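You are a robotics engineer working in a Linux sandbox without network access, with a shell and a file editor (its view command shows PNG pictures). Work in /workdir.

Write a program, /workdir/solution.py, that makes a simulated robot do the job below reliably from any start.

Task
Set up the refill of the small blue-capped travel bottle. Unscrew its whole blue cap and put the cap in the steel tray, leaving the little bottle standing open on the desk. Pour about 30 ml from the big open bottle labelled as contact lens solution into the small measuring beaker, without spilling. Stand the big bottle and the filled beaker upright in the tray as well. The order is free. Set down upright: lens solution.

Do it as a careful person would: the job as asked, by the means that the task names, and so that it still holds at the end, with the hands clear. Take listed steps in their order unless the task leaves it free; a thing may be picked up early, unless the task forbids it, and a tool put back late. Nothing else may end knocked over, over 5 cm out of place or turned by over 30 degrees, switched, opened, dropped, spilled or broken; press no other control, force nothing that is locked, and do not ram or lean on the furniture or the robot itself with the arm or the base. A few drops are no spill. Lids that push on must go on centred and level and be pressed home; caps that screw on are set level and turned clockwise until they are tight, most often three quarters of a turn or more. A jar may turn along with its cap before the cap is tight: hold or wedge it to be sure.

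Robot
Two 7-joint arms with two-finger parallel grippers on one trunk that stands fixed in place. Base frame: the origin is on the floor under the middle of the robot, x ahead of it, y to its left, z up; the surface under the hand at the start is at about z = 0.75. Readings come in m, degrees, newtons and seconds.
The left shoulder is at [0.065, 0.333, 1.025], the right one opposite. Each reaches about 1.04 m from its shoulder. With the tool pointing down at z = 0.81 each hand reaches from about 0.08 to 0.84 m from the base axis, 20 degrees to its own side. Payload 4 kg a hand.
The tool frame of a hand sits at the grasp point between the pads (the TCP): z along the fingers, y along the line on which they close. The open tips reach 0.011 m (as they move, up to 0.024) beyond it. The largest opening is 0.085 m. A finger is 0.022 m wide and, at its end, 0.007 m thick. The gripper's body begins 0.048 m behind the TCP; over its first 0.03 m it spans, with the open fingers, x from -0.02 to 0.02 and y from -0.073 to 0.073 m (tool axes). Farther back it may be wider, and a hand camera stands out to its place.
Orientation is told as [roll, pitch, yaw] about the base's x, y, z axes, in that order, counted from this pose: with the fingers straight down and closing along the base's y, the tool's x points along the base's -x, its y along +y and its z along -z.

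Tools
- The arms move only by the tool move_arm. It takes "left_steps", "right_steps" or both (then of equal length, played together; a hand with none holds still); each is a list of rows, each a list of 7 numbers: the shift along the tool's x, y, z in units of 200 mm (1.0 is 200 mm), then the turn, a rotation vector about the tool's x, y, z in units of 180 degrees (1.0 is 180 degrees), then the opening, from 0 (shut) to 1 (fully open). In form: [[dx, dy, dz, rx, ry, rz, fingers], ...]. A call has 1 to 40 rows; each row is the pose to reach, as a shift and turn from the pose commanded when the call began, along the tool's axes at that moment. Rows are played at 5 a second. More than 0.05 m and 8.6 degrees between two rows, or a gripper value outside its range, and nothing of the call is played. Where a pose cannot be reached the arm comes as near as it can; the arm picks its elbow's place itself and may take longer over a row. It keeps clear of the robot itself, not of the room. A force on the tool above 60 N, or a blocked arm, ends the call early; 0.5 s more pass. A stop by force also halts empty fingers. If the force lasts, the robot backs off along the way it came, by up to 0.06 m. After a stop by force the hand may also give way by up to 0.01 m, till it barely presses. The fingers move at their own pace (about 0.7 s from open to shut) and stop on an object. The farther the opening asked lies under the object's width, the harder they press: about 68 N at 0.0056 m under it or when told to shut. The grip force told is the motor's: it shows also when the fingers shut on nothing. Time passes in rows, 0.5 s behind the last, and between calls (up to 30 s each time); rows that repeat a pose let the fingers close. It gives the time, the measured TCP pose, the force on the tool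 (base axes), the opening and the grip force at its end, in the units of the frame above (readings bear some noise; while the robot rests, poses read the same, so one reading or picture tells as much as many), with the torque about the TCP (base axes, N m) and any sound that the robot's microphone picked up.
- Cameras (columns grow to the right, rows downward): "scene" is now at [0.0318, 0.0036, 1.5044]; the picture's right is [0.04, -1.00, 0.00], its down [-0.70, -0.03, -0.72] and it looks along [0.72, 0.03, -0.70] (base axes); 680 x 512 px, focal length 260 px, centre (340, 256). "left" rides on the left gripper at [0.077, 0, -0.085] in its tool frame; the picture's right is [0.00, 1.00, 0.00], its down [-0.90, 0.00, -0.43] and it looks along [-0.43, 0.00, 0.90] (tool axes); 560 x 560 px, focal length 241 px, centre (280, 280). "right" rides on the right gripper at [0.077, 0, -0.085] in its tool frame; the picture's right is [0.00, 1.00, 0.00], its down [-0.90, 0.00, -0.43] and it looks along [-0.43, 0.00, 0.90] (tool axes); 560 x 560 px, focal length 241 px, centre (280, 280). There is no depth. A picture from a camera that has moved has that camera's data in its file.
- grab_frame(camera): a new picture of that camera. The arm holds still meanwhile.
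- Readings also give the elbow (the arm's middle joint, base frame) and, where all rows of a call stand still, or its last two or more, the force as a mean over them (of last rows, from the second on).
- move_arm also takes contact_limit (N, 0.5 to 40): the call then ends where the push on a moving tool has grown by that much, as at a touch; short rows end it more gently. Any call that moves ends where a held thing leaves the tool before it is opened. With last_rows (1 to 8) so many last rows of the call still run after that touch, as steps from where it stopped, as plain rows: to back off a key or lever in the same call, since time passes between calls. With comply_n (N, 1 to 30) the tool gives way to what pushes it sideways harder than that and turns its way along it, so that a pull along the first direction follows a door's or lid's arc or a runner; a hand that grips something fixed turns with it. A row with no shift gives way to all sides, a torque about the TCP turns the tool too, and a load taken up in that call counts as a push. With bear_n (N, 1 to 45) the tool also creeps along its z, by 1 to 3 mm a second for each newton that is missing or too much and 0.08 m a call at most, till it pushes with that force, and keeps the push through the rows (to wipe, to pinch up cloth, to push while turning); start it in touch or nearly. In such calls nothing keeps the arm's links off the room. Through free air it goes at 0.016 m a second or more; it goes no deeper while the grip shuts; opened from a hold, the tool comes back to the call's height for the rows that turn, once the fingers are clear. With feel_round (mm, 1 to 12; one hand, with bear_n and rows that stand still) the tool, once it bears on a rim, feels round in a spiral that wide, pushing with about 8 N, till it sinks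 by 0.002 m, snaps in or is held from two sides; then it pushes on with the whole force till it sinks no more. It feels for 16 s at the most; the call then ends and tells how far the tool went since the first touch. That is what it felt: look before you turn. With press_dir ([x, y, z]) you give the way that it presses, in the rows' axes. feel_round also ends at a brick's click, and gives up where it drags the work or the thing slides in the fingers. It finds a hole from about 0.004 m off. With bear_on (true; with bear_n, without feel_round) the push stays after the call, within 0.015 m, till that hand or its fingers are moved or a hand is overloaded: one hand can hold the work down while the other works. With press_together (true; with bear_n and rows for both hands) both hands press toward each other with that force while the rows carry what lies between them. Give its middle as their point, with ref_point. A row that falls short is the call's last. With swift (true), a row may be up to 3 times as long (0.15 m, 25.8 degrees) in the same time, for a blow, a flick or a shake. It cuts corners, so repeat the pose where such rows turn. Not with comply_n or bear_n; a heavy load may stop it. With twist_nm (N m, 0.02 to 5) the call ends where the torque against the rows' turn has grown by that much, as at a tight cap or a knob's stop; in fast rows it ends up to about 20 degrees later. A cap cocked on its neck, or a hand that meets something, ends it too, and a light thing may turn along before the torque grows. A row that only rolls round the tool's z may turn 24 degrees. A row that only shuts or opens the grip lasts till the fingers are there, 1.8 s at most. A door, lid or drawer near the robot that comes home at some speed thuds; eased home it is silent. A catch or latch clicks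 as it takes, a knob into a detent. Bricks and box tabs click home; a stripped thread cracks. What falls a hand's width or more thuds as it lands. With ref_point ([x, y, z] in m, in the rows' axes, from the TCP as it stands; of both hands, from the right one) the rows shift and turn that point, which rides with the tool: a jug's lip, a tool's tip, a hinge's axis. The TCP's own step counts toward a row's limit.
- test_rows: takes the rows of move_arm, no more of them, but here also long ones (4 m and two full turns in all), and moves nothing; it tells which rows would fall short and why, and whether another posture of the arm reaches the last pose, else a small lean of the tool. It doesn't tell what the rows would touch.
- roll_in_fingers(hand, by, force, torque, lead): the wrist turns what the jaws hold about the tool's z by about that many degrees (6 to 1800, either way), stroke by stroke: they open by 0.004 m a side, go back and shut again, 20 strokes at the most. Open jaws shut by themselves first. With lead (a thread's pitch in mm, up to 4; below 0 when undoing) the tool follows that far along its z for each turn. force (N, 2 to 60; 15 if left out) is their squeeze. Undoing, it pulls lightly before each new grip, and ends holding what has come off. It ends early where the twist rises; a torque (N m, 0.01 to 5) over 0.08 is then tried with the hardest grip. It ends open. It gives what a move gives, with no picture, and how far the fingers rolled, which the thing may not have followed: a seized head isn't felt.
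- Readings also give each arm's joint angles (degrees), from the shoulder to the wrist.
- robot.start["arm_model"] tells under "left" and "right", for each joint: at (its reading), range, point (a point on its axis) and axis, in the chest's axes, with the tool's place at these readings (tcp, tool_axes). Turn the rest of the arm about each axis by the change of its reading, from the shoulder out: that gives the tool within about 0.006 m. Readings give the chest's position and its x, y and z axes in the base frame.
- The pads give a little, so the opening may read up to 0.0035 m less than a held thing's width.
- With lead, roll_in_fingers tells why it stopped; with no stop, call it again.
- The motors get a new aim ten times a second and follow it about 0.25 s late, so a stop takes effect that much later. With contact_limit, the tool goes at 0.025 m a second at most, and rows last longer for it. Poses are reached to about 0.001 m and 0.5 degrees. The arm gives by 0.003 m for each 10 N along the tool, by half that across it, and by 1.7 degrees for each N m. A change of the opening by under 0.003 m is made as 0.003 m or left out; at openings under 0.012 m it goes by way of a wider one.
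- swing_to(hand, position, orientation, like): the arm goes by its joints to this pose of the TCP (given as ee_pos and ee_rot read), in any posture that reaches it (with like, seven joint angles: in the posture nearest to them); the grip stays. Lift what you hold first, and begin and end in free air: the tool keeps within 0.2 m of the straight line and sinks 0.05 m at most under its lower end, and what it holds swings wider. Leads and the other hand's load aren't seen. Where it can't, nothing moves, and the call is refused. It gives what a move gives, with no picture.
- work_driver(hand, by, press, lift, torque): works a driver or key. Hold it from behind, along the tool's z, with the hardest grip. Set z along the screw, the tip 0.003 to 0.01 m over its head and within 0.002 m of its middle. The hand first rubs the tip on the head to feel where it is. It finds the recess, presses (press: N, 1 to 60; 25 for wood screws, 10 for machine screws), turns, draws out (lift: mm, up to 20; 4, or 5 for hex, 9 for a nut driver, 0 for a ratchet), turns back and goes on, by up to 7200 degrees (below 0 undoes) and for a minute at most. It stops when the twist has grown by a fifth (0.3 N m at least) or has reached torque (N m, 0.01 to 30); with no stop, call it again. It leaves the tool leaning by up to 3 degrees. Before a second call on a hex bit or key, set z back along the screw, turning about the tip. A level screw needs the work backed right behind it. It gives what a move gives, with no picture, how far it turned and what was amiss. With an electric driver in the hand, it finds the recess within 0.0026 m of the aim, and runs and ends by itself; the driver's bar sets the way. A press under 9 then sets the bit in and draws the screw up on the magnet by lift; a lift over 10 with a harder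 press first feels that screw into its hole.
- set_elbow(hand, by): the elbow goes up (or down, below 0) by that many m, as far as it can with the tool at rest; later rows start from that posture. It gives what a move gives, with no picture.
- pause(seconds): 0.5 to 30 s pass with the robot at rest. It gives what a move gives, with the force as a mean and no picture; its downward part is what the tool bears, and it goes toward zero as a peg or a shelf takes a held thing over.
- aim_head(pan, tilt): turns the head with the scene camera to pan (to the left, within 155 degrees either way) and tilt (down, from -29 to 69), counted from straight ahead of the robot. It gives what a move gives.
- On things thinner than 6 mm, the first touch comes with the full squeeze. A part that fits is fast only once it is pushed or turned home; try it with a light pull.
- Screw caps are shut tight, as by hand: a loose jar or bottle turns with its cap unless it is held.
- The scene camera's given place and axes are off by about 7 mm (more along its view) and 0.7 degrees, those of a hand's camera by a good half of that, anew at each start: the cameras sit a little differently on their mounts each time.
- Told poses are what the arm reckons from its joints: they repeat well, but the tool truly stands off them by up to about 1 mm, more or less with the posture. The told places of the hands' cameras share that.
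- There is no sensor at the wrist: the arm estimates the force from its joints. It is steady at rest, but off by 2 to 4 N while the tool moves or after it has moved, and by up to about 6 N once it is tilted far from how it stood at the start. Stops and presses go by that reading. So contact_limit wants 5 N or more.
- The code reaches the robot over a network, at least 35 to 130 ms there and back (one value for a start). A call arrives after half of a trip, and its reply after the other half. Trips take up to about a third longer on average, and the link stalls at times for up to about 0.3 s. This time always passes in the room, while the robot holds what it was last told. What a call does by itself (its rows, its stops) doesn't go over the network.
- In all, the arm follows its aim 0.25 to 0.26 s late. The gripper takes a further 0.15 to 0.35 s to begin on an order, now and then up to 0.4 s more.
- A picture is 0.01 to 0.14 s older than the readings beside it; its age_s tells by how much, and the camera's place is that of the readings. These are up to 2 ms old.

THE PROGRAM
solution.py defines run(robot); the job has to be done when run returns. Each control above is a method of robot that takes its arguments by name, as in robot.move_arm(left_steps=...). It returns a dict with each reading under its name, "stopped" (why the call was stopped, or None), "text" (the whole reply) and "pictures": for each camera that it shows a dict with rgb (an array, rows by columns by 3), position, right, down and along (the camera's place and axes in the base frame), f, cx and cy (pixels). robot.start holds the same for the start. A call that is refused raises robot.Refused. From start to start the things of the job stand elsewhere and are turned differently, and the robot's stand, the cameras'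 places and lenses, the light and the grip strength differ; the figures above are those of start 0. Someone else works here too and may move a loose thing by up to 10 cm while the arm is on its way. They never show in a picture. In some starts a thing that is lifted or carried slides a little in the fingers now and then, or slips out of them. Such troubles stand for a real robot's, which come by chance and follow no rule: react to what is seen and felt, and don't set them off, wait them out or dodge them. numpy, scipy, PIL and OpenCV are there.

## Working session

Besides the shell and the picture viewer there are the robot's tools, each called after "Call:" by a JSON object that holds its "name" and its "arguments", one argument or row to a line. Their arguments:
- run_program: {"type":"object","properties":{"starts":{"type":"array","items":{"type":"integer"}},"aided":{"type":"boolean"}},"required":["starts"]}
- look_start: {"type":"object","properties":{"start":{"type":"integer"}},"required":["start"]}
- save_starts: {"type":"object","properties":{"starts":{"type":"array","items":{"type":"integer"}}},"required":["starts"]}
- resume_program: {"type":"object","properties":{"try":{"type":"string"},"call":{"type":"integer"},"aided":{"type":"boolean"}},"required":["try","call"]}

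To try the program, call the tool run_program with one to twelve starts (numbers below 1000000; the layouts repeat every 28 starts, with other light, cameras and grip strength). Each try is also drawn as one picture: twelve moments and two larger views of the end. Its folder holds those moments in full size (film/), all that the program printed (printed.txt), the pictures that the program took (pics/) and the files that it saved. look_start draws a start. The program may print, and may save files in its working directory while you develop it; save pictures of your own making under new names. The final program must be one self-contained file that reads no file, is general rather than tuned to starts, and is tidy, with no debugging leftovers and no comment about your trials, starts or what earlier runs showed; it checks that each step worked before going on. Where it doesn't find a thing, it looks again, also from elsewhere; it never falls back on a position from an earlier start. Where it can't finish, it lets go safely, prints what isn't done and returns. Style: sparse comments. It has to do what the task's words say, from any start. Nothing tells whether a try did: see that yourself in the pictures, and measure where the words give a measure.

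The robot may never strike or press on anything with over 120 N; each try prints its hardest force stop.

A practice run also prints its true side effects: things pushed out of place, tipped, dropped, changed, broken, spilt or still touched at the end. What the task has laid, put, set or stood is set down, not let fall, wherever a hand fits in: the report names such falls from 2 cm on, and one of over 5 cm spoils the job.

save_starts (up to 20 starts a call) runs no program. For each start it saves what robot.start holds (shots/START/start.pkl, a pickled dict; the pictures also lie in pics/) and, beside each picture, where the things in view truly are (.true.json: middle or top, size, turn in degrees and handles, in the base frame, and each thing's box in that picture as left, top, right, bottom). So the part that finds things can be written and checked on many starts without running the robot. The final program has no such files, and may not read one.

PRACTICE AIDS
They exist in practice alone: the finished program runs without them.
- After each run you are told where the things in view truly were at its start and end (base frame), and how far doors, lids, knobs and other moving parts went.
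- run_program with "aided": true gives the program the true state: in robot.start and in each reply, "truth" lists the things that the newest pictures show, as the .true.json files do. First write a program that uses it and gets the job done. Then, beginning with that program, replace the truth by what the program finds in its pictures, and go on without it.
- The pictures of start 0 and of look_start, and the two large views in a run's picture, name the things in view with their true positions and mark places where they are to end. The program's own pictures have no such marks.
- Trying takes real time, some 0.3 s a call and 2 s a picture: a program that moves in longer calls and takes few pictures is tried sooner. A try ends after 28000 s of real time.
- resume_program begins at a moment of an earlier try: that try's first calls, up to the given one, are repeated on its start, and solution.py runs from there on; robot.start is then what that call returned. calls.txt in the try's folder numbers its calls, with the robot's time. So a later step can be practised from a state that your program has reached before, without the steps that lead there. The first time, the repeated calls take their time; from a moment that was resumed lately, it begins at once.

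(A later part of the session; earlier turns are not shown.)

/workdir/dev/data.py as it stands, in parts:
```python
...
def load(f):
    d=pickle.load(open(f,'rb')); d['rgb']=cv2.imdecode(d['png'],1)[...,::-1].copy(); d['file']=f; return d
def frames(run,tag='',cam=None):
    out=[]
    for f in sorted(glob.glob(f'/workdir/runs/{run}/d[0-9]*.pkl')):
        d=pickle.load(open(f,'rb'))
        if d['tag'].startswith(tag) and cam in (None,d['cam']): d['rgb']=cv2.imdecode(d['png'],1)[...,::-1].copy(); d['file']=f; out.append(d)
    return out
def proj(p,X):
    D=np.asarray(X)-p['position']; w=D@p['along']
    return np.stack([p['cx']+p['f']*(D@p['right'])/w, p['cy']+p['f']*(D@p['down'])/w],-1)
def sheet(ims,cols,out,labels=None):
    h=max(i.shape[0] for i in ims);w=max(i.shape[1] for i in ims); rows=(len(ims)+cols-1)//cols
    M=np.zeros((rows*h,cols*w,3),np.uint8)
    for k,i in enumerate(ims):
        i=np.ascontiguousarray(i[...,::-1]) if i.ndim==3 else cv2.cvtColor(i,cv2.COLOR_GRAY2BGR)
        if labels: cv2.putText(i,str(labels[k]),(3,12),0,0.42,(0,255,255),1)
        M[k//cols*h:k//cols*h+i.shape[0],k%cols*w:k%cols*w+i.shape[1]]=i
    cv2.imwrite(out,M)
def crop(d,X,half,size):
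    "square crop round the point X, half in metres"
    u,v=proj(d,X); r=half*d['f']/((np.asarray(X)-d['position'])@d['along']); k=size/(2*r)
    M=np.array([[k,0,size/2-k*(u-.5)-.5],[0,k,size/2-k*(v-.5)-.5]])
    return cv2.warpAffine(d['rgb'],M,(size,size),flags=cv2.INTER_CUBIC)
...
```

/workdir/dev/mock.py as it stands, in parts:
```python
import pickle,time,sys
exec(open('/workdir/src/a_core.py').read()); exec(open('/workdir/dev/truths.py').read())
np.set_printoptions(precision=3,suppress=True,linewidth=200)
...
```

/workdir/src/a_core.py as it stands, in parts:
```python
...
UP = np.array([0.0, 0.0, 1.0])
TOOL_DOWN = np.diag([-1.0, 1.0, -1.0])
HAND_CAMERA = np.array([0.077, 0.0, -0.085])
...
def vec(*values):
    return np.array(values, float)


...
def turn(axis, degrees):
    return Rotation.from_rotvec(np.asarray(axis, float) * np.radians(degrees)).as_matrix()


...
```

Call:
{"name": "run_program", "arguments": {
  "starts": [52,53,54,55,60,62,64,65,68,69,75,76],
  "aided": true
}}

```text
start 52: the program ran to its end; ended at 26 s after 16 calls; force stops 0; side effects: none; picture: runs/014_start52/film.png
truly, at the start (base frame, m): blue-capped travel bottle middle [0.829, 0.161, 0.79], turned -80.0 degrees; steel tray top [0.47, 0.065, 0.753], turned -92.0 degrees; lens solution bottle middle [0.769, -0.011, 0.856], turned -12.0 degrees; measuring beaker middle [0.806, 0.298, 0.781], turned -122.0 degrees; steel tray middle [0.47, 0.065, 0.759], turned -90.0 degrees
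truly, at the end (base frame, m): blue-capped travel bottle middle [0.829, 0.161, 0.79], turned -80.0 degrees; steel tray top [0.47, 0.065, 0.753], turned -92.0 degrees; lens solution bottle middle [0.769, -0.011, 0.856], turned -12.0 degrees; measuring beaker middle [0.806, 0.298, 0.781], turned -122.0 degrees; blue flip lid middle [0.829, 0.161, 0.837], turned to -0.0 degrees (shut 0.0, open 150.0); bottle cap middle [0.829, 0.161, 0.824], turned -80.0 degrees; screw pump middle [0.78, -0.227, 0.767], turned 172.0 degrees; pump head middle [0.799, -0.095, 0.764], slid to -0.0 (shut 0.0, open 0.013); steel tray middle [0.47, 0.065, 0.759], turned -90.0 degrees; funnel middle [0.65, 0.529, 0.781], turned -50.0 degrees
truly, parts that move: blue flip lid turns from 0 (shut) to 150 (open) degrees: -0 at the start, -0 to -0 on the way, -0 at the end; pump head slides from 0 (shut) to 13 (open) mm: -0 at the start, -0 to -0 on the way, -0 at the end

start 53: the program ran to its end; ended at 19 s after 15 calls; force stops 0; side effects: none; picture: runs/014_start53/film.png
truly, at the start (base frame, m): blue-capped travel bottle middle [0.835, 0.045, 0.79], turned -80.0 degrees; steel tray top [0.476, -0.05, 0.753], turned -92.0 degrees; lens solution bottle middle [0.606, -0.339, 0.856], turned 79.0 degrees; measuring beaker middle [0.708, 0.111, 0.781], turned 96.0 degrees; steel tray middle [0.476, -0.05, 0.759], turned -90.0 degrees
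truly, at the end (base frame, m): blue-capped travel bottle middle [0.835, 0.045, 0.79], turned -80.0 degrees; steel tray top [0.476, -0.05, 0.753], turned -92.0 degrees; lens solution bottle middle [0.606, -0.339, 0.856], turned 79.0 degrees; measuring beaker middle [0.708, 0.111, 0.781], turned 96.0 degrees; blue flip lid middle [0.835, 0.045, 0.837], turned to -0.0 degrees (shut 0.0, open 150.0); bottle cap middle [0.835, 0.045, 0.824], turned -80.0 degrees; screw pump middle [0.83, -0.227, 0.767], turned 172.0 degrees; pump head middle [0.849, -0.095, 0.764], slid to -0.0 (shut 0.0, open 0.013); steel tray middle [0.476, -0.05, 0.759], turned -90.0 degrees; funnel middle [0.7, 0.529, 0.781], turned -50.0 degrees
truly, parts that move: blue flip lid turns from 0 (shut) to 150 (open) degrees: -0 at the start, -0 to -0 on the way, -0 at the end; pump head slides from 0 (shut) to 13 (open) mm: -0 at the start, -0 to -0 on the way, -0 at the end

start 54: the program ran to its end; ended at 19 s after 16 calls; force stops 0; side effects: none; picture: runs/014_start54/film.png
truly, at the start (base frame, m): blue-capped travel bottle middle [0.879, 0.219, 0.79], turned -80.0 degrees; steel tray top [0.52, 0.124, 0.753], turned -92.0 degrees; lens solution bottle middle [0.906, -0.053, 0.856], turned 146.0 degrees; measuring beaker middle [0.776, 0.226, 0.781], turned -73.0 degrees; steel tray middle [0.52, 0.124, 0.759], turned -90.0 degrees
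truly, at the end (base frame, m): blue-capped travel bottle middle [0.879, 0.219, 0.79], turned -80.0 degrees; steel tray top [0.52, 0.124, 0.753], turned -92.0 degrees; lens solution bottle middle [0.906, -0.053, 0.856], turned 146.0 degrees; measuring beaker middle [0.776, 0.226, 0.781], turned -73.0 degrees; blue flip lid middle [0.879, 0.219, 0.837], turned to -0.0 degrees (shut 0.0, open 150.0); bottle cap middle [0.879, 0.219, 0.824], turned -80.0 degrees; screw pump middle [0.83, -0.177, 0.767], turned 172.0 degrees; steel tray middle [0.52, 0.124, 0.759], turned -90.0 degrees; pump head middle [0.849, -0.045, 0.764], slid to -0.0 (shut 0.0, open 0.013)
truly, parts that move: blue flip lid turns from 0 (shut) to 150 (open) degrees: -0 at the start, -0 to -0 on the way, -0 at the end; pump head slides from 0 (shut) to 13 (open) mm: -0 at the start, -0 to -0 on the way, -0 at the end

start 55: the program ran to its end; ended at 23 s after 17 calls; force stops 0; side effects: none; picture: runs/014_start55/film.png
truly, at the start (base frame, m): blue-capped travel bottle middle [0.829, 0.145, 0.79], turned -80.0 degrees; steel tray top [0.47, 0.049, 0.753], turned -92.0 degrees; lens solution bottle middle [0.821, -0.062, 0.856], turned -103.0 degrees; measuring beaker middle [0.803, 0.25, 0.781], turned -90.0 degrees; steel tray middle [0.47, 0.049, 0.759], turned -90.0 degrees
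truly, at the end (base frame, m): blue-capped travel bottle middle [0.829, 0.145, 0.79], turned -80.0 degrees; steel tray top [0.47, 0.049, 0.753], turned -92.0 degrees; lens solution bottle middle [0.821, -0.062, 0.856], turned -103.0 degrees; measuring beaker middle [0.803, 0.25, 0.781], turned -90.0 degrees; blue flip lid middle [0.829, 0.145, 0.837], turned to -0.0 degrees (shut 0.0, open 150.0); bottle cap middle [0.829, 0.145, 0.824], turned -80.0 degrees; screw pump middle [0.769, -0.175, 0.767], turned 174.0 degrees; pump head middle [0.786, -0.043, 0.765], slid to -0.0 (shut 0.0, open 0.013); steel tray middle [0.47, 0.049, 0.759], turned -90.0 degrees
truly, parts that move: blue flip lid turns from 0 (shut) to 150 (open) degrees: -0 at the start, -0 to -0 on the way, -0 at the end; pump head slides from 0 (shut) to 13 (open) mm: -0 at the start, -0 to -0 on the way, -0 at the end

start 60: the program ran to its end; ended at 26 s after 15 calls; force stops 0; side effects: none; picture: runs/014_start60/film.png
truly, at the start (base frame, m): blue-capped travel bottle middle [0.929, 0.175, 0.79], turned -80.0 degrees; steel tray top [0.57, 0.079, 0.753], turned -92.0 degrees; lens solution bottle middle [0.671, 0.259, 0.856], turned 172.0 degrees; measuring beaker middle [0.843, 0.194, 0.781], turned 97.0 degrees; steel tray middle [0.57, 0.079, 0.759], turned -90.0 degrees
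truly, at the end (base frame, m): blue-capped travel bottle middle [0.929, 0.175, 0.79], turned -80.0 degrees; steel tray top [0.57, 0.079, 0.753], turned -92.0 degrees; lens solution bottle middle [0.671, 0.259, 0.856], turned 172.0 degrees; measuring beaker middle [0.843, 0.194, 0.781], turned 97.0 degrees; blue flip lid middle [0.929, 0.175, 0.837], turned to -0.0 degrees (shut 0.0, open 150.0); bottle cap middle [0.929, 0.175, 0.824], turned -80.0 degrees; screw pump middle [0.88, -0.227, 0.767], turned 172.0 degrees; steel tray middle [0.57, 0.079, 0.759], turned -90.0 degrees; pump head middle [0.899, -0.095, 0.764], slid to -0.0 (shut 0.0, open 0.013); funnel middle [0.75, 0.529, 0.781], turned -50.0 degrees
truly, parts that move: blue flip lid turns from 0 (shut) to 150 (open) degrees: -0 at the start, -0 to -0 on the way, -0 at the end; pump head slides from 0 (shut) to 13 (open) mm: -0 at the start, -0 to -0 on the way, -0 at the end

start 62: the program ran to its end; ended at 19 s after 15 calls; force stops 0; side effects: none; picture: runs/014_start62/film.png
truly, at the start (base frame, m): blue-capped travel bottle middle [0.829, 0.116, 0.79], turned -80.0 degrees; steel tray top [0.47, 0.02, 0.753], turned -92.0 degrees; lens solution bottle middle [0.791, -0.06, 0.856], turned -59.0 degrees; measuring beaker middle [0.647, 0.324, 0.781], turned 89.0 degrees; steel tray middle [0.47, 0.02, 0.759], turned -90.0 degrees; funnel middle [0.65, 0.529, 0.781], turned -50.0 degrees
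truly, at the end (base frame, m): blue-capped travel bottle middle [0.829, 0.116, 0.79], turned -80.0 degrees; steel tray top [0.47, 0.02, 0.753], turned -92.0 degrees; lens solution bottle middle [0.791, -0.06, 0.856], turned -59.0 degrees; measuring beaker middle [0.647, 0.324, 0.781], turned 89.0 degrees; blue flip lid middle [0.829, 0.116, 0.837], turned to -0.0 degrees (shut 0.0, open 150.0); bottle cap middle [0.829, 0.116, 0.824], turned -80.0 degrees; screw pump middle [0.78, -0.227, 0.767], turned 172.0 degrees; pump head middle [0.799, -0.095, 0.764], slid to -0.0 (shut 0.0, open 0.013); funnel middle [0.65, 0.529, 0.781], turned -50.0 degrees; steel tray middle [0.47, 0.02, 0.759], turned -90.0 degrees
truly, parts that move: blue flip lid turns from 0 (shut) to 150 (open) degrees: -0 at the start, -0 to -0 on the way, -0 at the end; pump head slides from 0 (shut) to 13 (open) mm: -0 at the start, -0 to -0 on the way, -0 at the end

start 64: the program ran to its end; ended at 19 s after 15 calls; force stops 0; side effects: none; picture: runs/014_start64/film.png
truly, at the start (base frame, m): blue-capped travel bottle middle [0.831, -0.005, 0.79], turned -80.0 degrees; steel tray top [0.472, -0.1, 0.753], turned -92.0 degrees; lens solution bottle middle [0.717, -0.248, 0.856], turned 131.0 degrees; measuring beaker middle [0.596, 0.127, 0.781], turned 80.0 degrees; steel tray middle [0.472, -0.1, 0.759], turned -90.0 degrees
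truly, at the end (base frame, m): blue-capped travel bottle middle [0.831, -0.005, 0.79], turned -80.0 degrees; steel tray top [0.472, -0.1, 0.753], turned -92.0 degrees; lens solution bottle middle [0.717, -0.248, 0.856], turned 131.0 degrees; measuring beaker middle [0.596, 0.127, 0.781], turned 80.0 degrees; screw pump middle [0.828, -0.334, 0.767], turned 171.0 degrees; pump head middle [0.85, -0.202, 0.764], slid to -0.0 (shut 0.0, open 0.013); blue flip lid middle [0.831, -0.005, 0.837], turned to -0.0 degrees (shut 0.0, open 150.0); bottle cap middle [0.831, -0.005, 0.824], turned -80.0 degrees; funnel middle [0.7, 0.479, 0.781], turned -50.0 degrees; steel tray middle [0.472, -0.1, 0.759], turned -90.0 degrees
truly, parts that move: blue flip lid turns from 0 (shut) to 150 (open) degrees: -0 at the start, -0 to -0 on the way, -0 at the end; pump head slides from 0 (shut) to 13 (open) mm: -0 at the start, -0 to -0 on the way, -0 at the end

start 65: the program ran to its end; ended at 19 s after 14 calls; force stops 0; side effects: none; picture: runs/014_start65/film.png
truly, at the start (base frame, m): blue-capped travel bottle middle [0.829, 0.129, 0.79], turned -80.0 degrees; steel tray top [0.47, 0.033, 0.753], turned -92.0 degrees; lens solution bottle middle [0.6, -0.184, 0.856], turned -34.0 degrees; measuring beaker middle [0.556, 0.275, 0.781], turned 52.0 degrees; steel tray middle [0.47, 0.033, 0.759], turned -90.0 degrees; funnel middle [0.65, 0.479, 0.781], turned -50.0 degrees; blue flip lid middle [0.829, 0.129, 0.837], turned to -0.0 degrees (shut 0.0, open 150.0); bottle cap middle [0.829, 0.129, 0.824], turned -80.0 degrees
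truly, at the end (base frame, m): blue-capped travel bottle middle [0.829, 0.129, 0.79], turned -80.0 degrees; steel tray top [0.47, 0.033, 0.753], turned -92.0 degrees; lens solution bottle middle [0.6, -0.184, 0.856], turned -34.0 degrees; measuring beaker middle [0.556, 0.275, 0.781], turned 52.0 degrees; blue flip lid middle [0.829, 0.129, 0.837], turned to -0.0 degrees (shut 0.0, open 150.0); bottle cap middle [0.829, 0.129, 0.824], turned -80.0 degrees; screw pump middle [0.78, -0.277, 0.767], turned 172.0 degrees; pump head middle [0.799, -0.145, 0.764], slid to -0.0 (shut 0.0, open 0.013); funnel middle [0.65, 0.479, 0.781], turned -50.0 degrees; steel tray middle [0.47, 0.033, 0.759], turned -90.0 degrees
truly, parts that move: blue flip lid turns from 0 (shut) to 150 (open) degrees: -0 at the start, -0 to -0 on the way, -0 at the end; pump head slides from 0 (shut) to 13 (open) mm: -0 at the start, -0 to -0 on the way, -0 at the end

start 68: the program ran to its end; ended at 18 s after 14 calls; force stops 0; side effects: none; picture: runs/014_start68/film.png
truly, at the start (base frame, m): blue-capped travel bottle middle [0.852, 0.045, 0.79], turned -80.0 degrees; steel tray top [0.493, -0.05, 0.753], turned -92.0 degrees; lens solution bottle middle [0.751, -0.033, 0.856], turned 55.0 degrees; measuring beaker middle [0.557, 0.253, 0.781], turned 130.0 degrees; steel tray middle [0.493, -0.05, 0.759], turned -90.0 degrees
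truly, at the end (base frame, m): blue-capped travel bottle middle [0.852, 0.045, 0.79], turned -80.0 degrees; steel tray top [0.493, -0.05, 0.753], turned -92.0 degrees; lens solution bottle middle [0.751, -0.033, 0.856], turned 55.0 degrees; measuring beaker middle [0.557, 0.253, 0.781], turned 130.0 degrees; blue flip lid middle [0.852, 0.045, 0.837], turned to -0.0 degrees (shut 0.0, open 150.0); bottle cap middle [0.852, 0.045, 0.824], turned -80.0 degrees; screw pump middle [0.88, -0.227, 0.767], turned 172.0 degrees; pump head middle [0.899, -0.095, 0.764], slid to -0.0 (shut 0.0, open 0.013); steel tray middle [0.493, -0.05, 0.759], turned -90.0 degrees; funnel middle [0.75, 0.529, 0.781], turned -50.0 degrees
truly, parts that move: blue flip lid turns from 0 (shut) to 150 (open) degrees: -0 at the start, -0 to -0 on the way, -0 at the end; pump head slides from 0 (shut) to 13 (open) mm: -0 at the start, -0 to -0 on the way, -0 at the end

start 69: the program ran to its end; ended at 19 s after 16 calls; force stops 0; side effects: none; picture: runs/014_start69/film.png
truly, at the start (base frame, m): blue-capped travel bottle middle [0.929, 0.148, 0.79], turned -80.0 degrees; steel tray top [0.57, 0.053, 0.753], turned -92.0 degrees; lens solution bottle middle [0.878, -0.077, 0.856], turned -97.0 degrees; measuring beaker middle [0.802, 0.112, 0.781], turned 82.0 degrees; steel tray middle [0.57, 0.053, 0.759], turned -90.0 degrees
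truly, at the end (base frame, m): blue-capped travel bottle middle [0.929, 0.148, 0.79], turned -80.0 degrees; steel tray top [0.57, 0.053, 0.753], turned -92.0 degrees; lens solution bottle middle [0.878, -0.077, 0.856], turned -97.0 degrees; measuring beaker middle [0.802, 0.112, 0.781], turned 82.0 degrees; blue flip lid middle [0.929, 0.148, 0.837], turned to -0.0 degrees (shut 0.0, open 150.0); bottle cap middle [0.929, 0.148, 0.824], turned -80.0 degrees; screw pump middle [0.865, -0.228, 0.767], turned 164.0 degrees; steel tray middle [0.57, 0.053, 0.759], turned -90.0 degrees; pump head middle [0.904, -0.1, 0.764], slid to -0.0 (shut 0.0, open 0.013); funnel middle [0.75, 0.529, 0.781], turned -50.0 degrees
truly, parts that move: blue flip lid turns from 0 (shut) to 150 (open) degrees: -0 at the start, -0 to -0 on the way, -0 at the end; pump head slides from 0 (shut) to 13 (open) mm: -0 at the start, -0 to -0 on the way, -0 at the end

start 75: the program ran to its end; ended at 20 s after 15 calls; force stops 0; side effects: none; picture: runs/014_start75/film.png
truly, at the start (base frame, m): blue-capped travel bottle middle [0.929, 0.056, 0.79], turned -80.0 degrees; steel tray top [0.57, -0.04, 0.753], turned -92.0 degrees; lens solution bottle middle [0.849, -0.227, 0.856], turned -14.0 degrees; measuring beaker middle [0.688, 0.266, 0.781], turned -123.0 degrees; steel tray middle [0.57, -0.04, 0.759], turned -90.0 degrees
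truly, at the end (base frame, m): blue-capped travel bottle middle [0.929, 0.056, 0.79], turned -80.0 degrees; steel tray top [0.57, -0.04, 0.753], turned -92.0 degrees; lens solution bottle middle [0.849, -0.227, 0.856], turned -14.0 degrees; measuring beaker middle [0.688, 0.266, 0.781], turned -123.0 degrees; pump head middle [0.751, -0.113, 0.764], slid to -0.0 (shut 0.0, open 0.013); screw pump middle [0.68, 0.0, 0.768], turned -148.0 degrees; blue flip lid middle [0.929, 0.056, 0.837], turned to -0.0 degrees (shut 0.0, open 150.0); bottle cap middle [0.929, 0.056, 0.824], turned -80.0 degrees; steel tray middle [0.57, -0.04, 0.759], turned -90.0 degrees; funnel middle [0.75, 0.479, 0.781], turned -50.0 degrees
truly, parts that move: pump head slides from 0 (shut) to 13 (open) mm: -0 at the start, -0 to -0 on the way, -0 at the end; blue flip lid turns from 0 (shut) to 150 (open) degrees: -0 at the start, -0 to -0 on the way, -0 at the end

start 76: the program ran to its end; ended at 28 s after 16 calls; force stops 0; side effects: none; picture: runs/014_start76/film.png
truly, at the start (base frame, m): blue-capped travel bottle middle [0.879, 0.228, 0.79], turned -80.0 degrees; steel tray top [0.52, 0.132, 0.753], turned -92.0 degrees; lens solution bottle middle [0.658, 0.165, 0.856], turned 119.0 degrees; measuring beaker middle [0.807, 0.121, 0.781], turned 163.0 degrees; steel tray middle [0.52, 0.132, 0.759], turned -90.0 degrees
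truly, at the end (base frame, m): blue-capped travel bottle middle [0.879, 0.228, 0.79], turned -80.0 degrees; steel tray top [0.52, 0.132, 0.753], turned -92.0 degrees; lens solution bottle middle [0.658, 0.165, 0.856], turned 119.0 degrees; measuring beaker middle [0.807, 0.121, 0.781], turned 163.0 degrees; blue flip lid middle [0.879, 0.228, 0.837], turned to -0.0 degrees (shut 0.0, open 150.0); bottle cap middle [0.879, 0.228, 0.824], turned -80.0 degrees; screw pump middle [0.83, -0.227, 0.767], turned 172.0 degrees; pump head middle [0.849, -0.095, 0.764], slid to -0.0 (shut 0.0, open 0.013); steel tray middle [0.52, 0.132, 0.759], turned -90.0 degrees; funnel middle [0.7, 0.529, 0.781], turned -50.0 degrees
truly, parts that move: blue flip lid turns from 0 (shut) to 150 (open) degrees: -0 at the start, -0 to -0 on the way, -0 at the end; pump head slides from 0 (shut) to 13 (open) mm: -0 at the start, -0 to -0 on the way, -0 at the end
```

```bash
cd /workdir && sed -i 's#runs/{run}/#runs/{run}/#' dev/data.py && cat >> dev/data.py <<'E'
def runs(pat): return [os.path.basename(p) for p in sorted(glob.glob('/workdir/runs/'+pat))]
E
python3 - <<'E'
import sys; sys.path.insert(0,'dev')
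from data import *
from scipy.spatial.transform import Rotation
np.set_printoptions(precision=4,suppress=True,linewidth=200)
ims=[];acc=[]
for r in runs('01[234]_*'):
    for d in frames(r,'lookout1'):
        s=d['state'];h=d['cam']; R=Rotation.from_euler('xyz',s[h+'_ee_rot'],degrees=True).as_matrix()@np.diag([-1,1,-1.]); p=np.array(s[h+'_ee_pos'])
        if len(acc)<10: print(r,h,d['f'],(d['position']-p)@R,d['along']@R,d['right']@R,s[h+'_finger_gap'])
        k=241/d['f']; im=cv2.warpAffine(d['rgb'],np.array([[k,0,279.5*(1-k)],[0,k,279.5*(1-k)]]),(560,560))
        acc.append(im)
sheet([cv2.resize(np.clip(a[290:560].astype('f4')*1.8,0,255).astype('u1'),None,fx=1.6,fy=1.6) for a in (acc[0],acc[1],acc[6],acc[7],acc[12],np.mean(acc,0))],2,'v/a.png')
E
```

```text
012_start28 left 241.3 [ 0.0773 -0.0018 -0.0838] [-0.4315  0.0012  0.9021] [ 0.0026  1.     -0.0002] 0.085
012_start28 right 241.3 [ 0.0765  0.0004 -0.0847] [-0.4323  0.0012  0.9018] [ 0.001   1.     -0.0009] 0.085
012_start29 left 241.3 [ 0.0775 -0.0017 -0.0835] [-0.4313  0.      0.9022] [0.0009 1.     0.0003] 0.0852
012_start29 right 241.3 [ 0.0762  0.0002 -0.0846] [-0.4307  0.0021  0.9025] [ 0.0002  1.     -0.0023] 0.0852
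012_start30 left 241.3 [ 0.0776 -0.0004 -0.0835] [-0.4308 -0.0014  0.9025] [0.0005 1.     0.0018] 0.0852
012_start30 right 241.3 [ 0.0768  0.0003 -0.0853] [-0.4285  0.0001  0.9035] [0.0007 1.     0.0002] 0.0852
012_start31 left 241.3 [ 0.0761 -0.0016 -0.0844] [-0.4294 -0.0003  0.9032] [0.0001 1.0001 0.0003] 0.0852
012_start31 right 241.3 [ 0.0783  0.0006 -0.0852] [-0.4288  0.0007  0.9034] [ 0.0006  1.     -0.0003] 0.0852
012_start32 left 241.3 [ 0.0758 -0.001  -0.0846] [-0.4297  0.0001  0.9029] [-0.0004  1.0001 -0.0003] 0.0853
012_start32 right 241.3 [ 0.0776 -0.     -0.0854] [-0.4277  0.0004  0.9039] [-0.0003  1.     -0.0004] 0.0853
```

View /workdir/v/a.png

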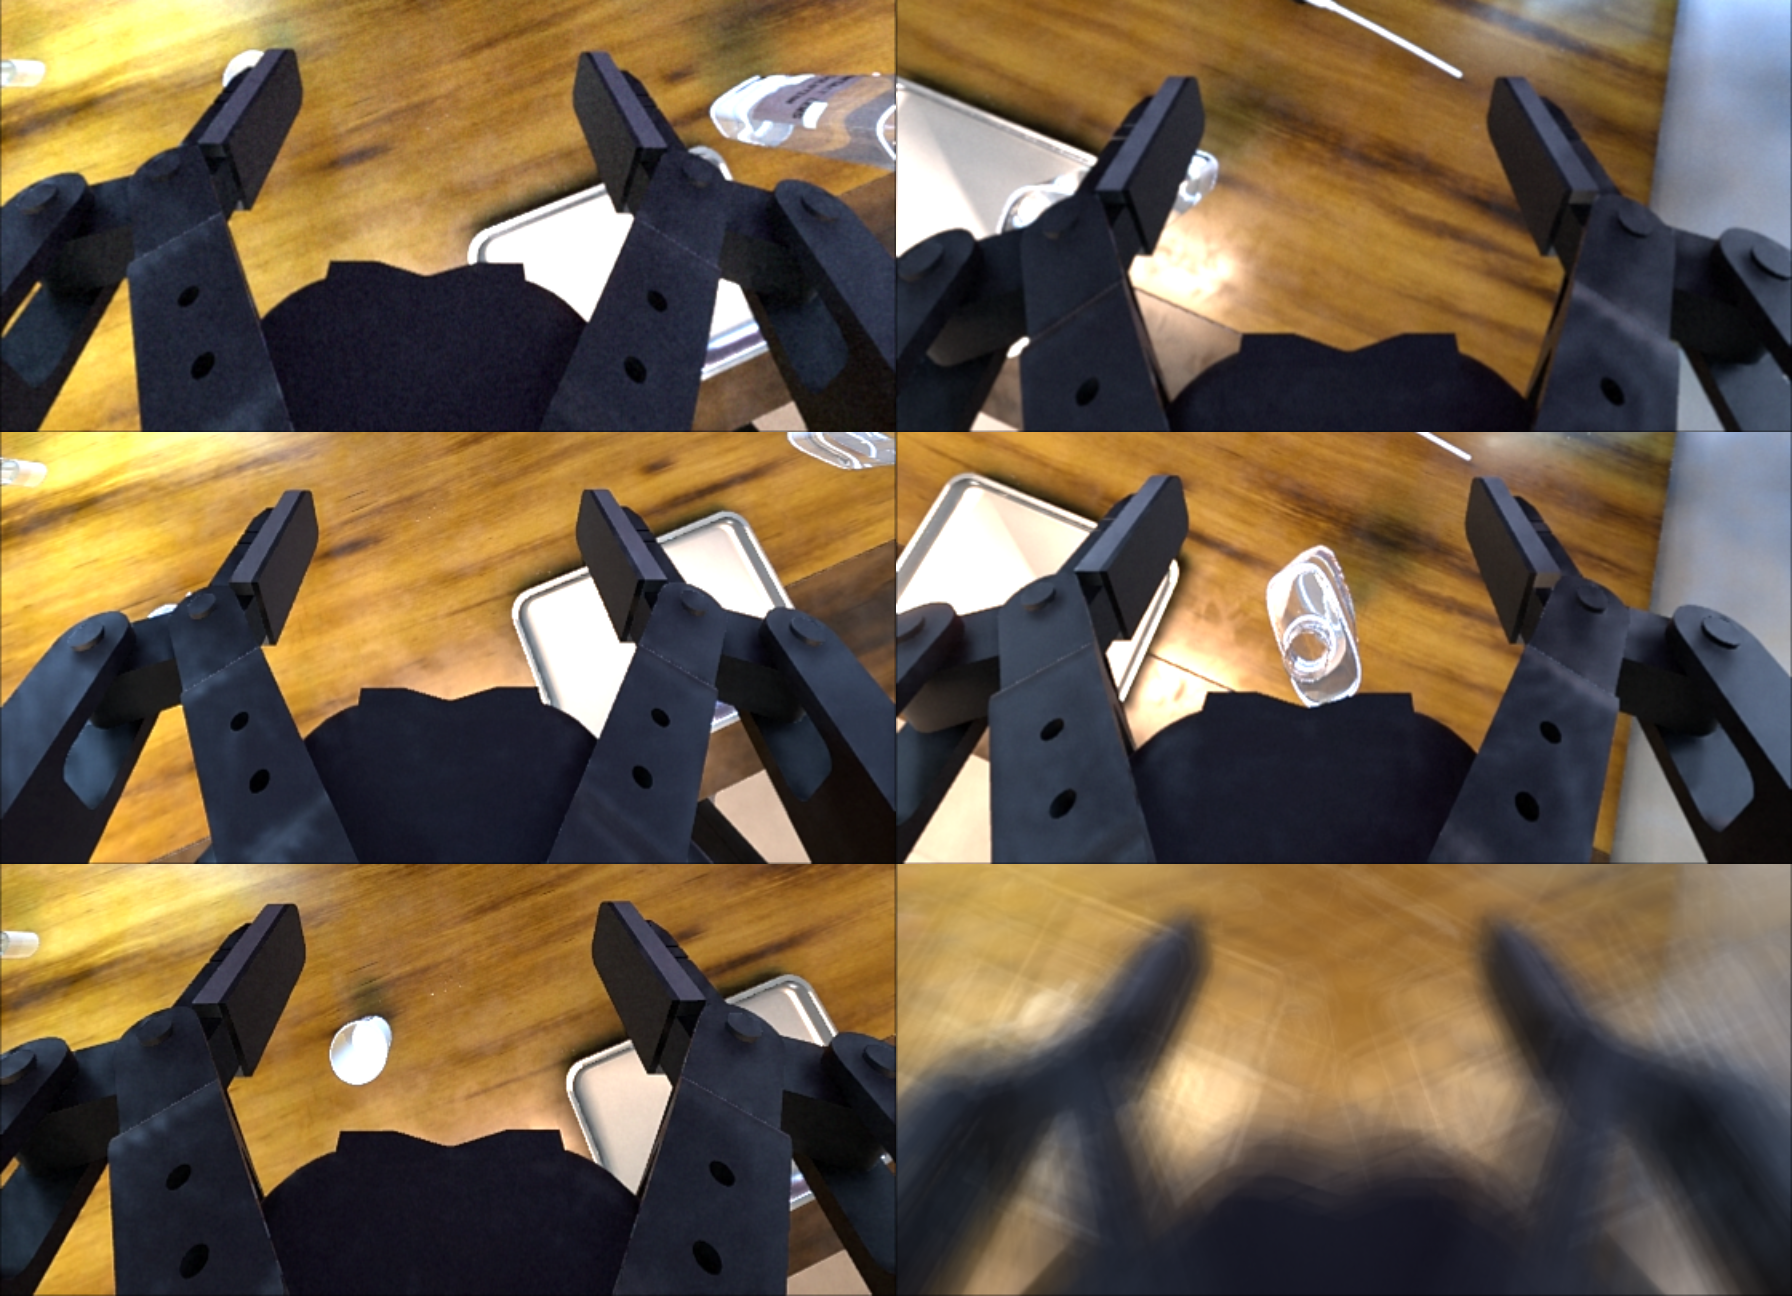

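```bash
cd /workdir && cat > dev/cal.py <<'E'
import sys; sys.path.insert(0,'dev')
from data import *
from scipy.spatial.transform import Rotation
from scipy import optimize
np.set_printoptions(precision=2,suppress=True,linewidth=200)
def tool(d):
    s=d['state'];h=d['cam']; return np.array(s[h+'_ee_pos']),Rotation.from_euler('xyz',s[h+'_ee_rot'],degrees=True).as_matrix()@np.diag([-1,1,-1.])
if __name__=='__main__':
  for r in ['011_start4','011_start5']:
    for h in ('left','right'):
        A=[]
        for d in frames(r,'',h):
            p,R=tool(d); A.append(np.r_[(d['position']-p)@R*1000,np.degrees(d['along']@R)[:2],np.degrees(d['right']@R)[0]])
        A=np.array(A); print(r,h,A.mean(0),A.std(0)); print(A[:12])
E
python3 dev/cal.py | head -32
```

```text
011_start4 left [ 76.15   0.19 -85.03 -24.68   0.01   0.02] [0.25 1.   0.44 0.03 0.05 0.03]
[[ 76.19  -1.14 -84.81 -24.66  -0.03   0.01]
 [ 76.67  -1.3  -84.22 -24.64   0.     0.02]
 [ 76.33  -0.9  -84.13 -24.61  -0.03   0.05]
 [ 76.62  -1.47 -84.24 -24.67   0.02   0.03]
 [ 76.45  -1.13 -84.18 -24.62  -0.03   0.02]
 [ 75.88   0.12 -84.36 -24.68   0.05   0.1 ]
 [ 75.5    0.44 -84.33 -24.72  -0.     0.06]
 [ 76.05  -1.37 -84.98 -24.68   0.02   0.  ]
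 [ 76.52  -1.36 -84.49 -24.68  -0.03  -0.01]
 [ 76.27  -1.29 -84.45 -24.66  -0.04   0.06]
 [ 76.45  -1.45 -84.56 -24.66  -0.01  -0.02]
 [ 76.04  -1.23 -84.12 -24.67  -0.01  -0.  ]]
011_start4 right [ 77.25   0.12 -84.84 -24.67   0.     0.02] [0.52 0.6  0.28 0.01 0.02 0.02]
[[ 77.8    0.65 -84.59 -24.67  -0.     0.  ]
 [ 77.75   0.61 -84.66 -24.68  -0.    -0.01]
 [ 77.8    0.65 -84.59 -24.68  -0.    -0.  ]
 [ 76.72  -0.36 -85.45 -24.67   0.02   0.  ]
 [ 76.74  -0.74 -85.04 -24.64   0.04   0.02]
 [ 76.42  -0.8  -84.99 -24.68   0.02   0.05]
 [ 77.35   0.5  -84.68 -24.67  -0.02   0.03]
 [ 77.42   0.5  -84.74 -24.67  -0.03   0.03]]
011_start5 left [ 76.12   0.22 -84.82 -24.66  -0.03   0.06] [0.29 0.66 0.34 0.07 0.05 0.04]
[[ 76.64  -1.16 -84.22 -24.58   0.1    0.07]
 [ 75.68  -0.75 -85.19 -24.69  -0.07   0.11]
 [ 76.6   -0.59 -84.7  -24.59   0.02   0.04]
 [ 76.55  -0.47 -84.83 -24.61  -0.09   0.02]
 [ 76.74  -1.05 -84.95 -24.54  -0.03   0.03]
 [ 76.46  -0.9  -85.13 -24.57   0.04  -0.  ]
 [ 76.33  -0.77 -85.19 -24.55  -0.05   0.01]
 [ 75.97  -0.58 -85.33 -24.56  -0.02   0.02]
 [ 75.81  -0.69 -85.18 -24.57  -0.03   0.01]
```

```bash
cd /workdir && python3 - <<'E'
import sys; sys.path.insert(0,'dev')
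from cal import *
ims=[]
for r in runs('012_start3[0-2]'):
    d=frames(r,'lookout1')[0]; p,R=tool(d)
    im=cv2.resize(np.clip(d['rgb'][300:450,90:470].astype('f4')*2,0,255).astype('u1'),None,fx=4,fy=4,interpolation=cv2.INTER_CUBIC)
    for s in (1,-1):
        for P in ([(.011,.0425,.011),(-.011,.0425,.011),(-.011,.0425,-.026),(.011,.0425,-.026),(.011,.0425,.011),(.011,.049,.011),(.011,.049,-.026),(.011,.0425,-.026)],):
            uv=(proj(d,p+(np.array(P)*[1,s,1])@R.T)-[90,300])*4
            cv2.polylines(im,[uv.astype('i4')],False,(0,255,0),1)
    ims.append(im[:450])
sheet(ims,1,'v/a.png')
E
```

```text
(no output)
```

View /workdir/v/a.png

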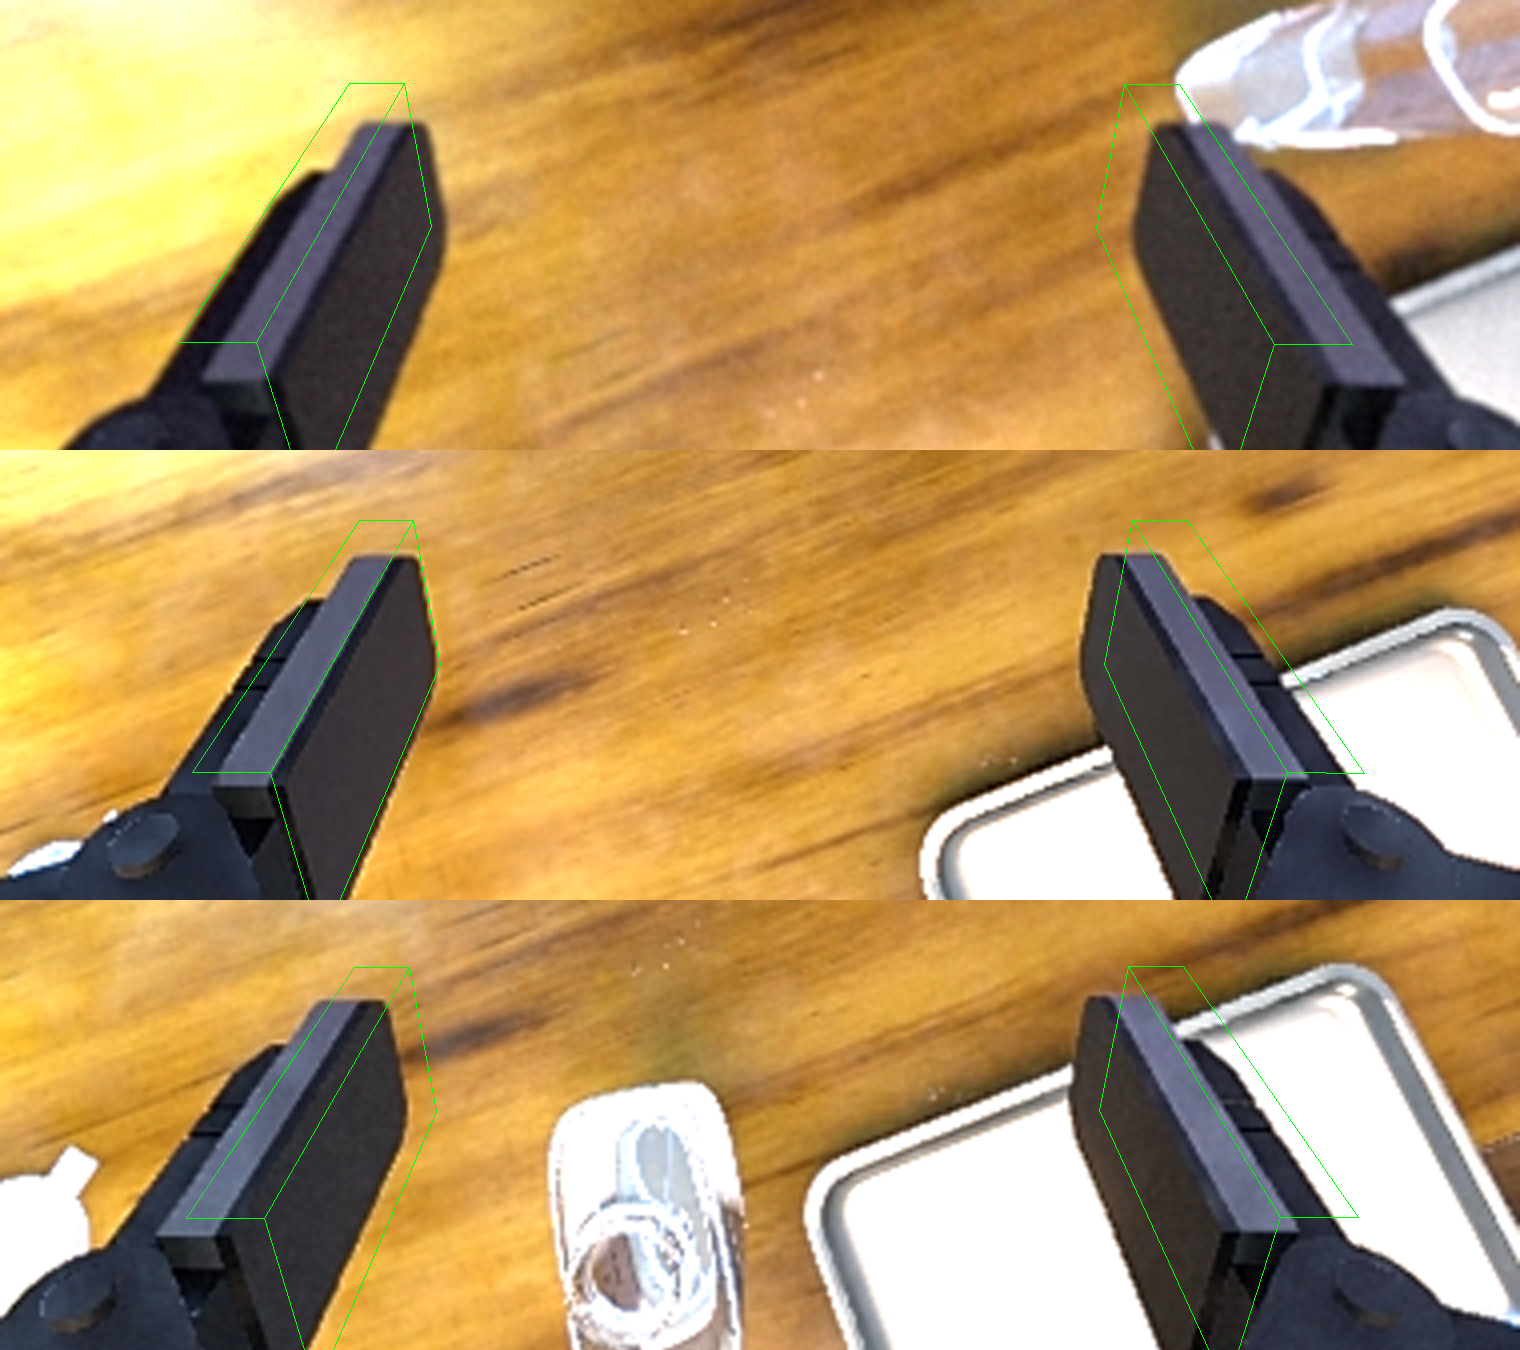

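```bash
cd /workdir && cat > dev/vis.py <<'E'
import sys; sys.path.insert(0,'/workdir/dev')
exec(open('/workdir/src/a_core.py').read())
from data import *
np.set_printoptions(precision=2,suppress=True,linewidth=200)
def tool(d):
    s=d['state'];h=d['cam']; return np.array(s[h+'_ee_pos']),Rotation.from_euler('xyz',s[h+'_ee_rot'],degrees=True).as_matrix()@TOOL_DOWN
class View:
    def __init__(self, picture):
        self.rgb, self.position = picture["rgb"].astype(np.float32), np.array(picture["position"])
        self.axes = np.column_stack([picture["right"], picture["down"], picture["along"]]).astype(np.float32)
        self.f, self.centre = picture["f"], vec(picture["cx"], picture["cy"]).astype(np.float32) - 0.5
        self.maps = {}
    def project(self, points):
        local = (points - self.position).astype(np.float32) @ self.axes
        return self.centre + self.f * local[..., :2] / np.maximum(local[..., 2:], 0.01)
    def sample(self, image, pixels):
        flat = pixels.reshape(-1, 2)
        padded = np.resize(flat, (-(-len(flat) // 1000), 1000, 2))
        return cv2.remap(image, padded, None, cv2.INTER_LINEAR).reshape(-1, *image.shape[2:])[:len(flat)].reshape(pixels.shape[:-1] + image.shape[2:])
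    def edges(self, mix, blur, floor=3.0):
        if (mix, blur, floor) not in self.maps:
            grey = cv2.GaussianBlur(self.rgb @ np.float32(mix), (0, 0), 0.6)
            gx, gy = (cv2.Scharr(grey, -1, *d) / 32 for d in ((1, 0), (0, 1)))
            tensor = cv2.GaussianBlur(np.dstack([gx * gx - gy * gy, 2 * gx * gy, gx * gx + gy * gy]), (0, 0), blur)
            self.maps[mix, blur, floor] = tensor[..., :2] / (cv2.GaussianBlur(tensor[..., 2], (0, 0), 2 * blur + 1)[..., None] * 0.5 + 0.5 * tensor[..., 2:] + floor ** 2)
        return self.maps[mix, blur, floor]
    def match(self, wires, mix, blur, floor=3.0):
        ends = self.project(wires)
        dx, dy = np.moveaxis(ends[..., 1, :] - ends[..., 0, :], -1, 0)
        found = self.sample(self.edges(mix, blur, floor), (ends[..., 0, :] + ends[..., 1, :]) / 2)
        return (found[..., 0] * (dy * dy - dx * dx) - found[..., 1] * 2 * dx * dy) / (dx * dx + dy * dy + 1e-9)
def line(a, b, n):
    points = np.linspace(a, b, n + 1)
    return np.stack([points[:-1], points[1:]], -2)
def climb(score, start, step, rounds, reach=2):
    grid = np.array(list(itertools.product(*[range(-reach, reach + 1) if s else [0] for s in step]))) * step
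    best = np.array(start, float)
    for k in range(rounds):
        tried = best + grid / 2 ** k
        values = score(tried)
        best = tried[values.argmax()]
    return best, values.max()
E
cat > dev/cal2.py <<'E'
exec(open('/workdir/dev/vis.py').read())
def pads(q,half):
    tip,w,ctop,th,y0=q
    y=half+y0
    one=np.concatenate([line((w-ctop,y+.0005,tip-ctop),(w-ctop,y+.005,tip-ctop),4),line((.007,y,tip),(-.006,y,tip),6),line((-w,y,.005),(-w,y,-.022),10),line((w,y+th,.006),(w,y+th,-.001),3)])
    return np.concatenate([one,one*[1,-1,1]])
q0=np.array([.0105,.011,.001,.0072,0.0])
def fit(v,d,q,start=None):
    p,R=tool(d); v.position=p+R@HAND_CAMERA; W=pads(q,d['state'][d['cam']+'_finger_gap']/2)
    sc=lambda blur:(lambda t:v.match(p+(W-t[:,None,None])@R.T,(1,0,0),blur,2.0).mean(-1))
    if start is None: start,_=climb(sc(1.5),[0,0,0],[.0015]*3,1,8)
    return climb(sc(0.6),start,[.0006]*3,4)
if __name__=='__main__':
    D=[];
    for r in runs('01[234]_*'):
        for h in('left','right'):
            fr=frames(r,'',h); o=[fit(View(d),d,q0) for d in fr]
            D.append((fr[2],View(fr[2]),o[2][0]))
            t=np.array([a for a,_ in o])*1000
            if len(D)<10 or t.std(0).max()>0.4: print(r,h,*t,np.array([a for _,a in o]))
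    T=np.array([a for _,_,a in D])*1000; print(T.mean(0),T.std(0), T[::2].mean(0),T[1::2].mean(0))
    pickle.dump([(d['file'],t) for d,v,t in D],open('/tmp/t.pkl','wb'))
    q=q0.copy()
    for it in range(4):
        for k in (1,2,3):
            vals=[]
            for dq in np.linspace(-.001,.001,9):
                qq=q.copy(); qq[k]+=dq; s=0
                for d,v,t in D[:24]: s+=fit(v,d,qq,t)[1]
                vals.append(s/24)
            q[k]+=np.linspace(-.001,.001,9)[np.argmax(vals)]
        D=[(d,v,fit(v,d,q,t)[0]) for d,v,t in D]; T=np.array([a for _,_,a in D])*1000; print(q*1000,max(vals),T.mean(0),T.std(0))
E
time python3 dev/cal2.py
```

```text
012_start28 left [-0.9   3.15  0.82] [-1.28  3.08  0.15] [-0.68  3.15  0.23] [1.01 1.   1.1 ]
012_start28 right [ 2.85 -0.83  8.4 ] [ 2.62 -0.45  8.25] [ 2.55 -0.75  7.95] [0.93 0.97 1.  ]
012_start29 left [-3.68 -2.62  3.9 ] [-3.83 -2.77  4.05] [-3.83 -2.77  4.05] [0.92 1.08 1.1 ]
012_start29 right [ 0.07 -2.62  6.22] [ 0.15 -2.62  6.38] [ 0.3  -2.93  6.9 ] [0.91 0.96 1.14]
012_start30 left [ 1.88 -3.45  3.98] [ 1.8  -3.6   3.45] [ 1.95 -3.6   3.83] [0.86 0.97 1.11]
012_start30 right [2.85 0.75 0.6 ] [3.3  0.9  0.83] [3.3  0.83 0.98] [0.95 1.13 1.1 ]
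012_start31 left [ 4.58  0.3  -3.83] [ 4.65  0.15 -3.98] [ 4.65  0.07 -3.75] [1.02 1.09 1.14]
012_start31 right [-4.13  5.1   1.5 ] [-4.05  5.33  2.02] [-3.68  5.03  1.43] [0.93 1.02 1.04]
012_start32 left [ 2.1   2.85 -1.13] [ 2.17  2.93 -1.12] [ 2.1   2.77 -0.98] [1.01 1.02 1.08]
012_start33 right [ 3.38 -0.15 -5.1 ] [ 2.77 -0.15 -5.17] [ 3.38 -0.38 -6.15] [0.95 0.99 1.1 ]
013_start43 right [ 1.5   2.85 -2.48] [ 1.5   2.85 -3.45] [ 1.35  2.7  -3.53] [0.91 1.01 1.13]
014_start60 left [1.57 4.05 6.15] [1.43 3.15 5.7 ] [1.28 3.23 5.85] [0.94 0.97 1.1 ]
[-0.29  0.47  1.18] [3.04 2.97 4.63] [-0.51  1.01  1.97] [-0.08 -0.07  0.38]
[10.5 10.5  1.   6.7  0. ] 1.2142636 [-0.42  0.47  0.93] [3.04 2.96 4.6 ]
[10.5 10.5  1.   6.7  0. ] 1.2142824 [-0.42  0.47  0.94] [3.04 2.96 4.6 ]
[10.5 10.5  1.   6.7  0. ] 1.2142824 [-0.42  0.47  0.94] [3.04 2.96 4.6 ]
[10.5 10.5  1.   6.7  0. ] 1.2142824 [-0.42  0.47  0.94] [3.04 2.96 4.6 ]
real	1m27.391s
user	1m21.334s
sys	0m6.646s
```

```bash
cd /workdir && cat >> dev/vis.py <<'E'
def pad_wires(half):
    one = np.concatenate([line((0.0095, half + 0.0005, 0.0093), (0.0095, half + 0.005, 0.0093), 4),
                          line((0.007, half, 0.0103), (-0.006, half, 0.0103), 6),
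                          line((-0.0105, half, 0.005), (-0.0105, half, -0.022), 10),
                          line((0.0105, half + 0.0067, 0.006), (0.0105, half + 0.0067, -0.001), 3)])
    return np.concatenate([one, one * [1, -1, 1]])
MOUNT=pickle.load(open('/workdir/dev/mount.pkl','rb')) if os.path.exists('/workdir/dev/mount.pkl') else {}
def mount(run,h):
    if (run,h) not in MOUNT:
        d=frames(run,'survey',h)[0]; v=View(d); p,R=tool(d); v.position=p+R@HAND_CAMERA; W=pad_wires(d['state'][h+'_finger_gap']/2)
        sc=lambda blur:(lambda t:v.match(p+(W-t[:,None,None])@R.T,(1,0,0),blur,2.0).mean(-1))
        t,_=climb(sc(1.5),[0,0,0],[.002]*3,1,8); MOUNT[run,h]=climb(sc(0.6),t,[.0008]*3,4)[0]+HAND_CAMERA
        pickle.dump(MOUNT,open('/workdir/dev/mount.pkl','wb'))
    return MOUNT[run,h]
def cal(d):
    if d['cam']!='scene':
        p,R=tool(d); d['position']=p+R@mount(d['file'].split('/')[-2],d['cam'])
    return d
NAME={'bottle':'lens solution bottle','beaker':'measuring beaker','travel':'blue-capped travel bottle','cap':'bottle cap','tray':'steel tray'}
def true(d,k):
    t=d['truth'][NAME[k]]; return vec(*t['centre'][:2],t['foot_top_z'][0]),t['yaw']
def section(z,a,b,n=48,power=2):
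    t=np.linspace(0,2*np.pi,n+1); c,s=np.cos(t),np.sin(t); r=(np.abs(c/a)**power+np.abs(s/b)**power)**(-1/power)
    return np.column_stack([r*c,r*s,np.full(n+1,z)])
E
cat > dev/ov.py <<'E'
exec(open('/workdir/dev/vis.py').read())
kind=sys.argv[1]; S=int(sys.argv[2]); 
P={'bottle':([(0.002,.039,.020,3),(.166,.041,.0215,3),(.192,.014,.014,2),(.212,.012,.012,2)],.13,.08),'beaker':([(0,.019,.019,2),(.062,.025,.025,2)],.031,.05),
   'travel':([(0,.014,.014,2),(.064,.0115,.0115,2),(.09,.0115,.0115,2)],.05,.06),'cap':([(0,.0115,.0115,2),(.026,.0115,.0115,2)],.012,.03)}[kind]
fr=sum([frames(r,'look '+kind) for r in runs('01[01]_*')],[]); print(len(fr)); fr=eval('fr['+sys.argv[3]+']')
ims=[]
for d in fr:
    cal(d); foot,yaw=true(d,kind); c=foot+UP*P[1]; half=P[2]; im=crop(d,c,half,S)
    u=proj(d,c); k=S/(2*half*d['f']/((c-d['position'])@d['along']))
    for z,a,b,pw in P[0]:
        for q in (proj(d,foot+section(z,a,b,24,pw)@turn(UP,yaw).T)-u)*k+S/2-.5: cv2.circle(im,tuple(np.round(q).astype(int)),1,(0,255,0),-1)
    ims.append(im)
sheet(ims,1800//S,'v/a.png',[d['file'][18:-4] for d in fr])
E
python3 dev/ov.py bottle 450 "0:60:5"
```

```text
70
```

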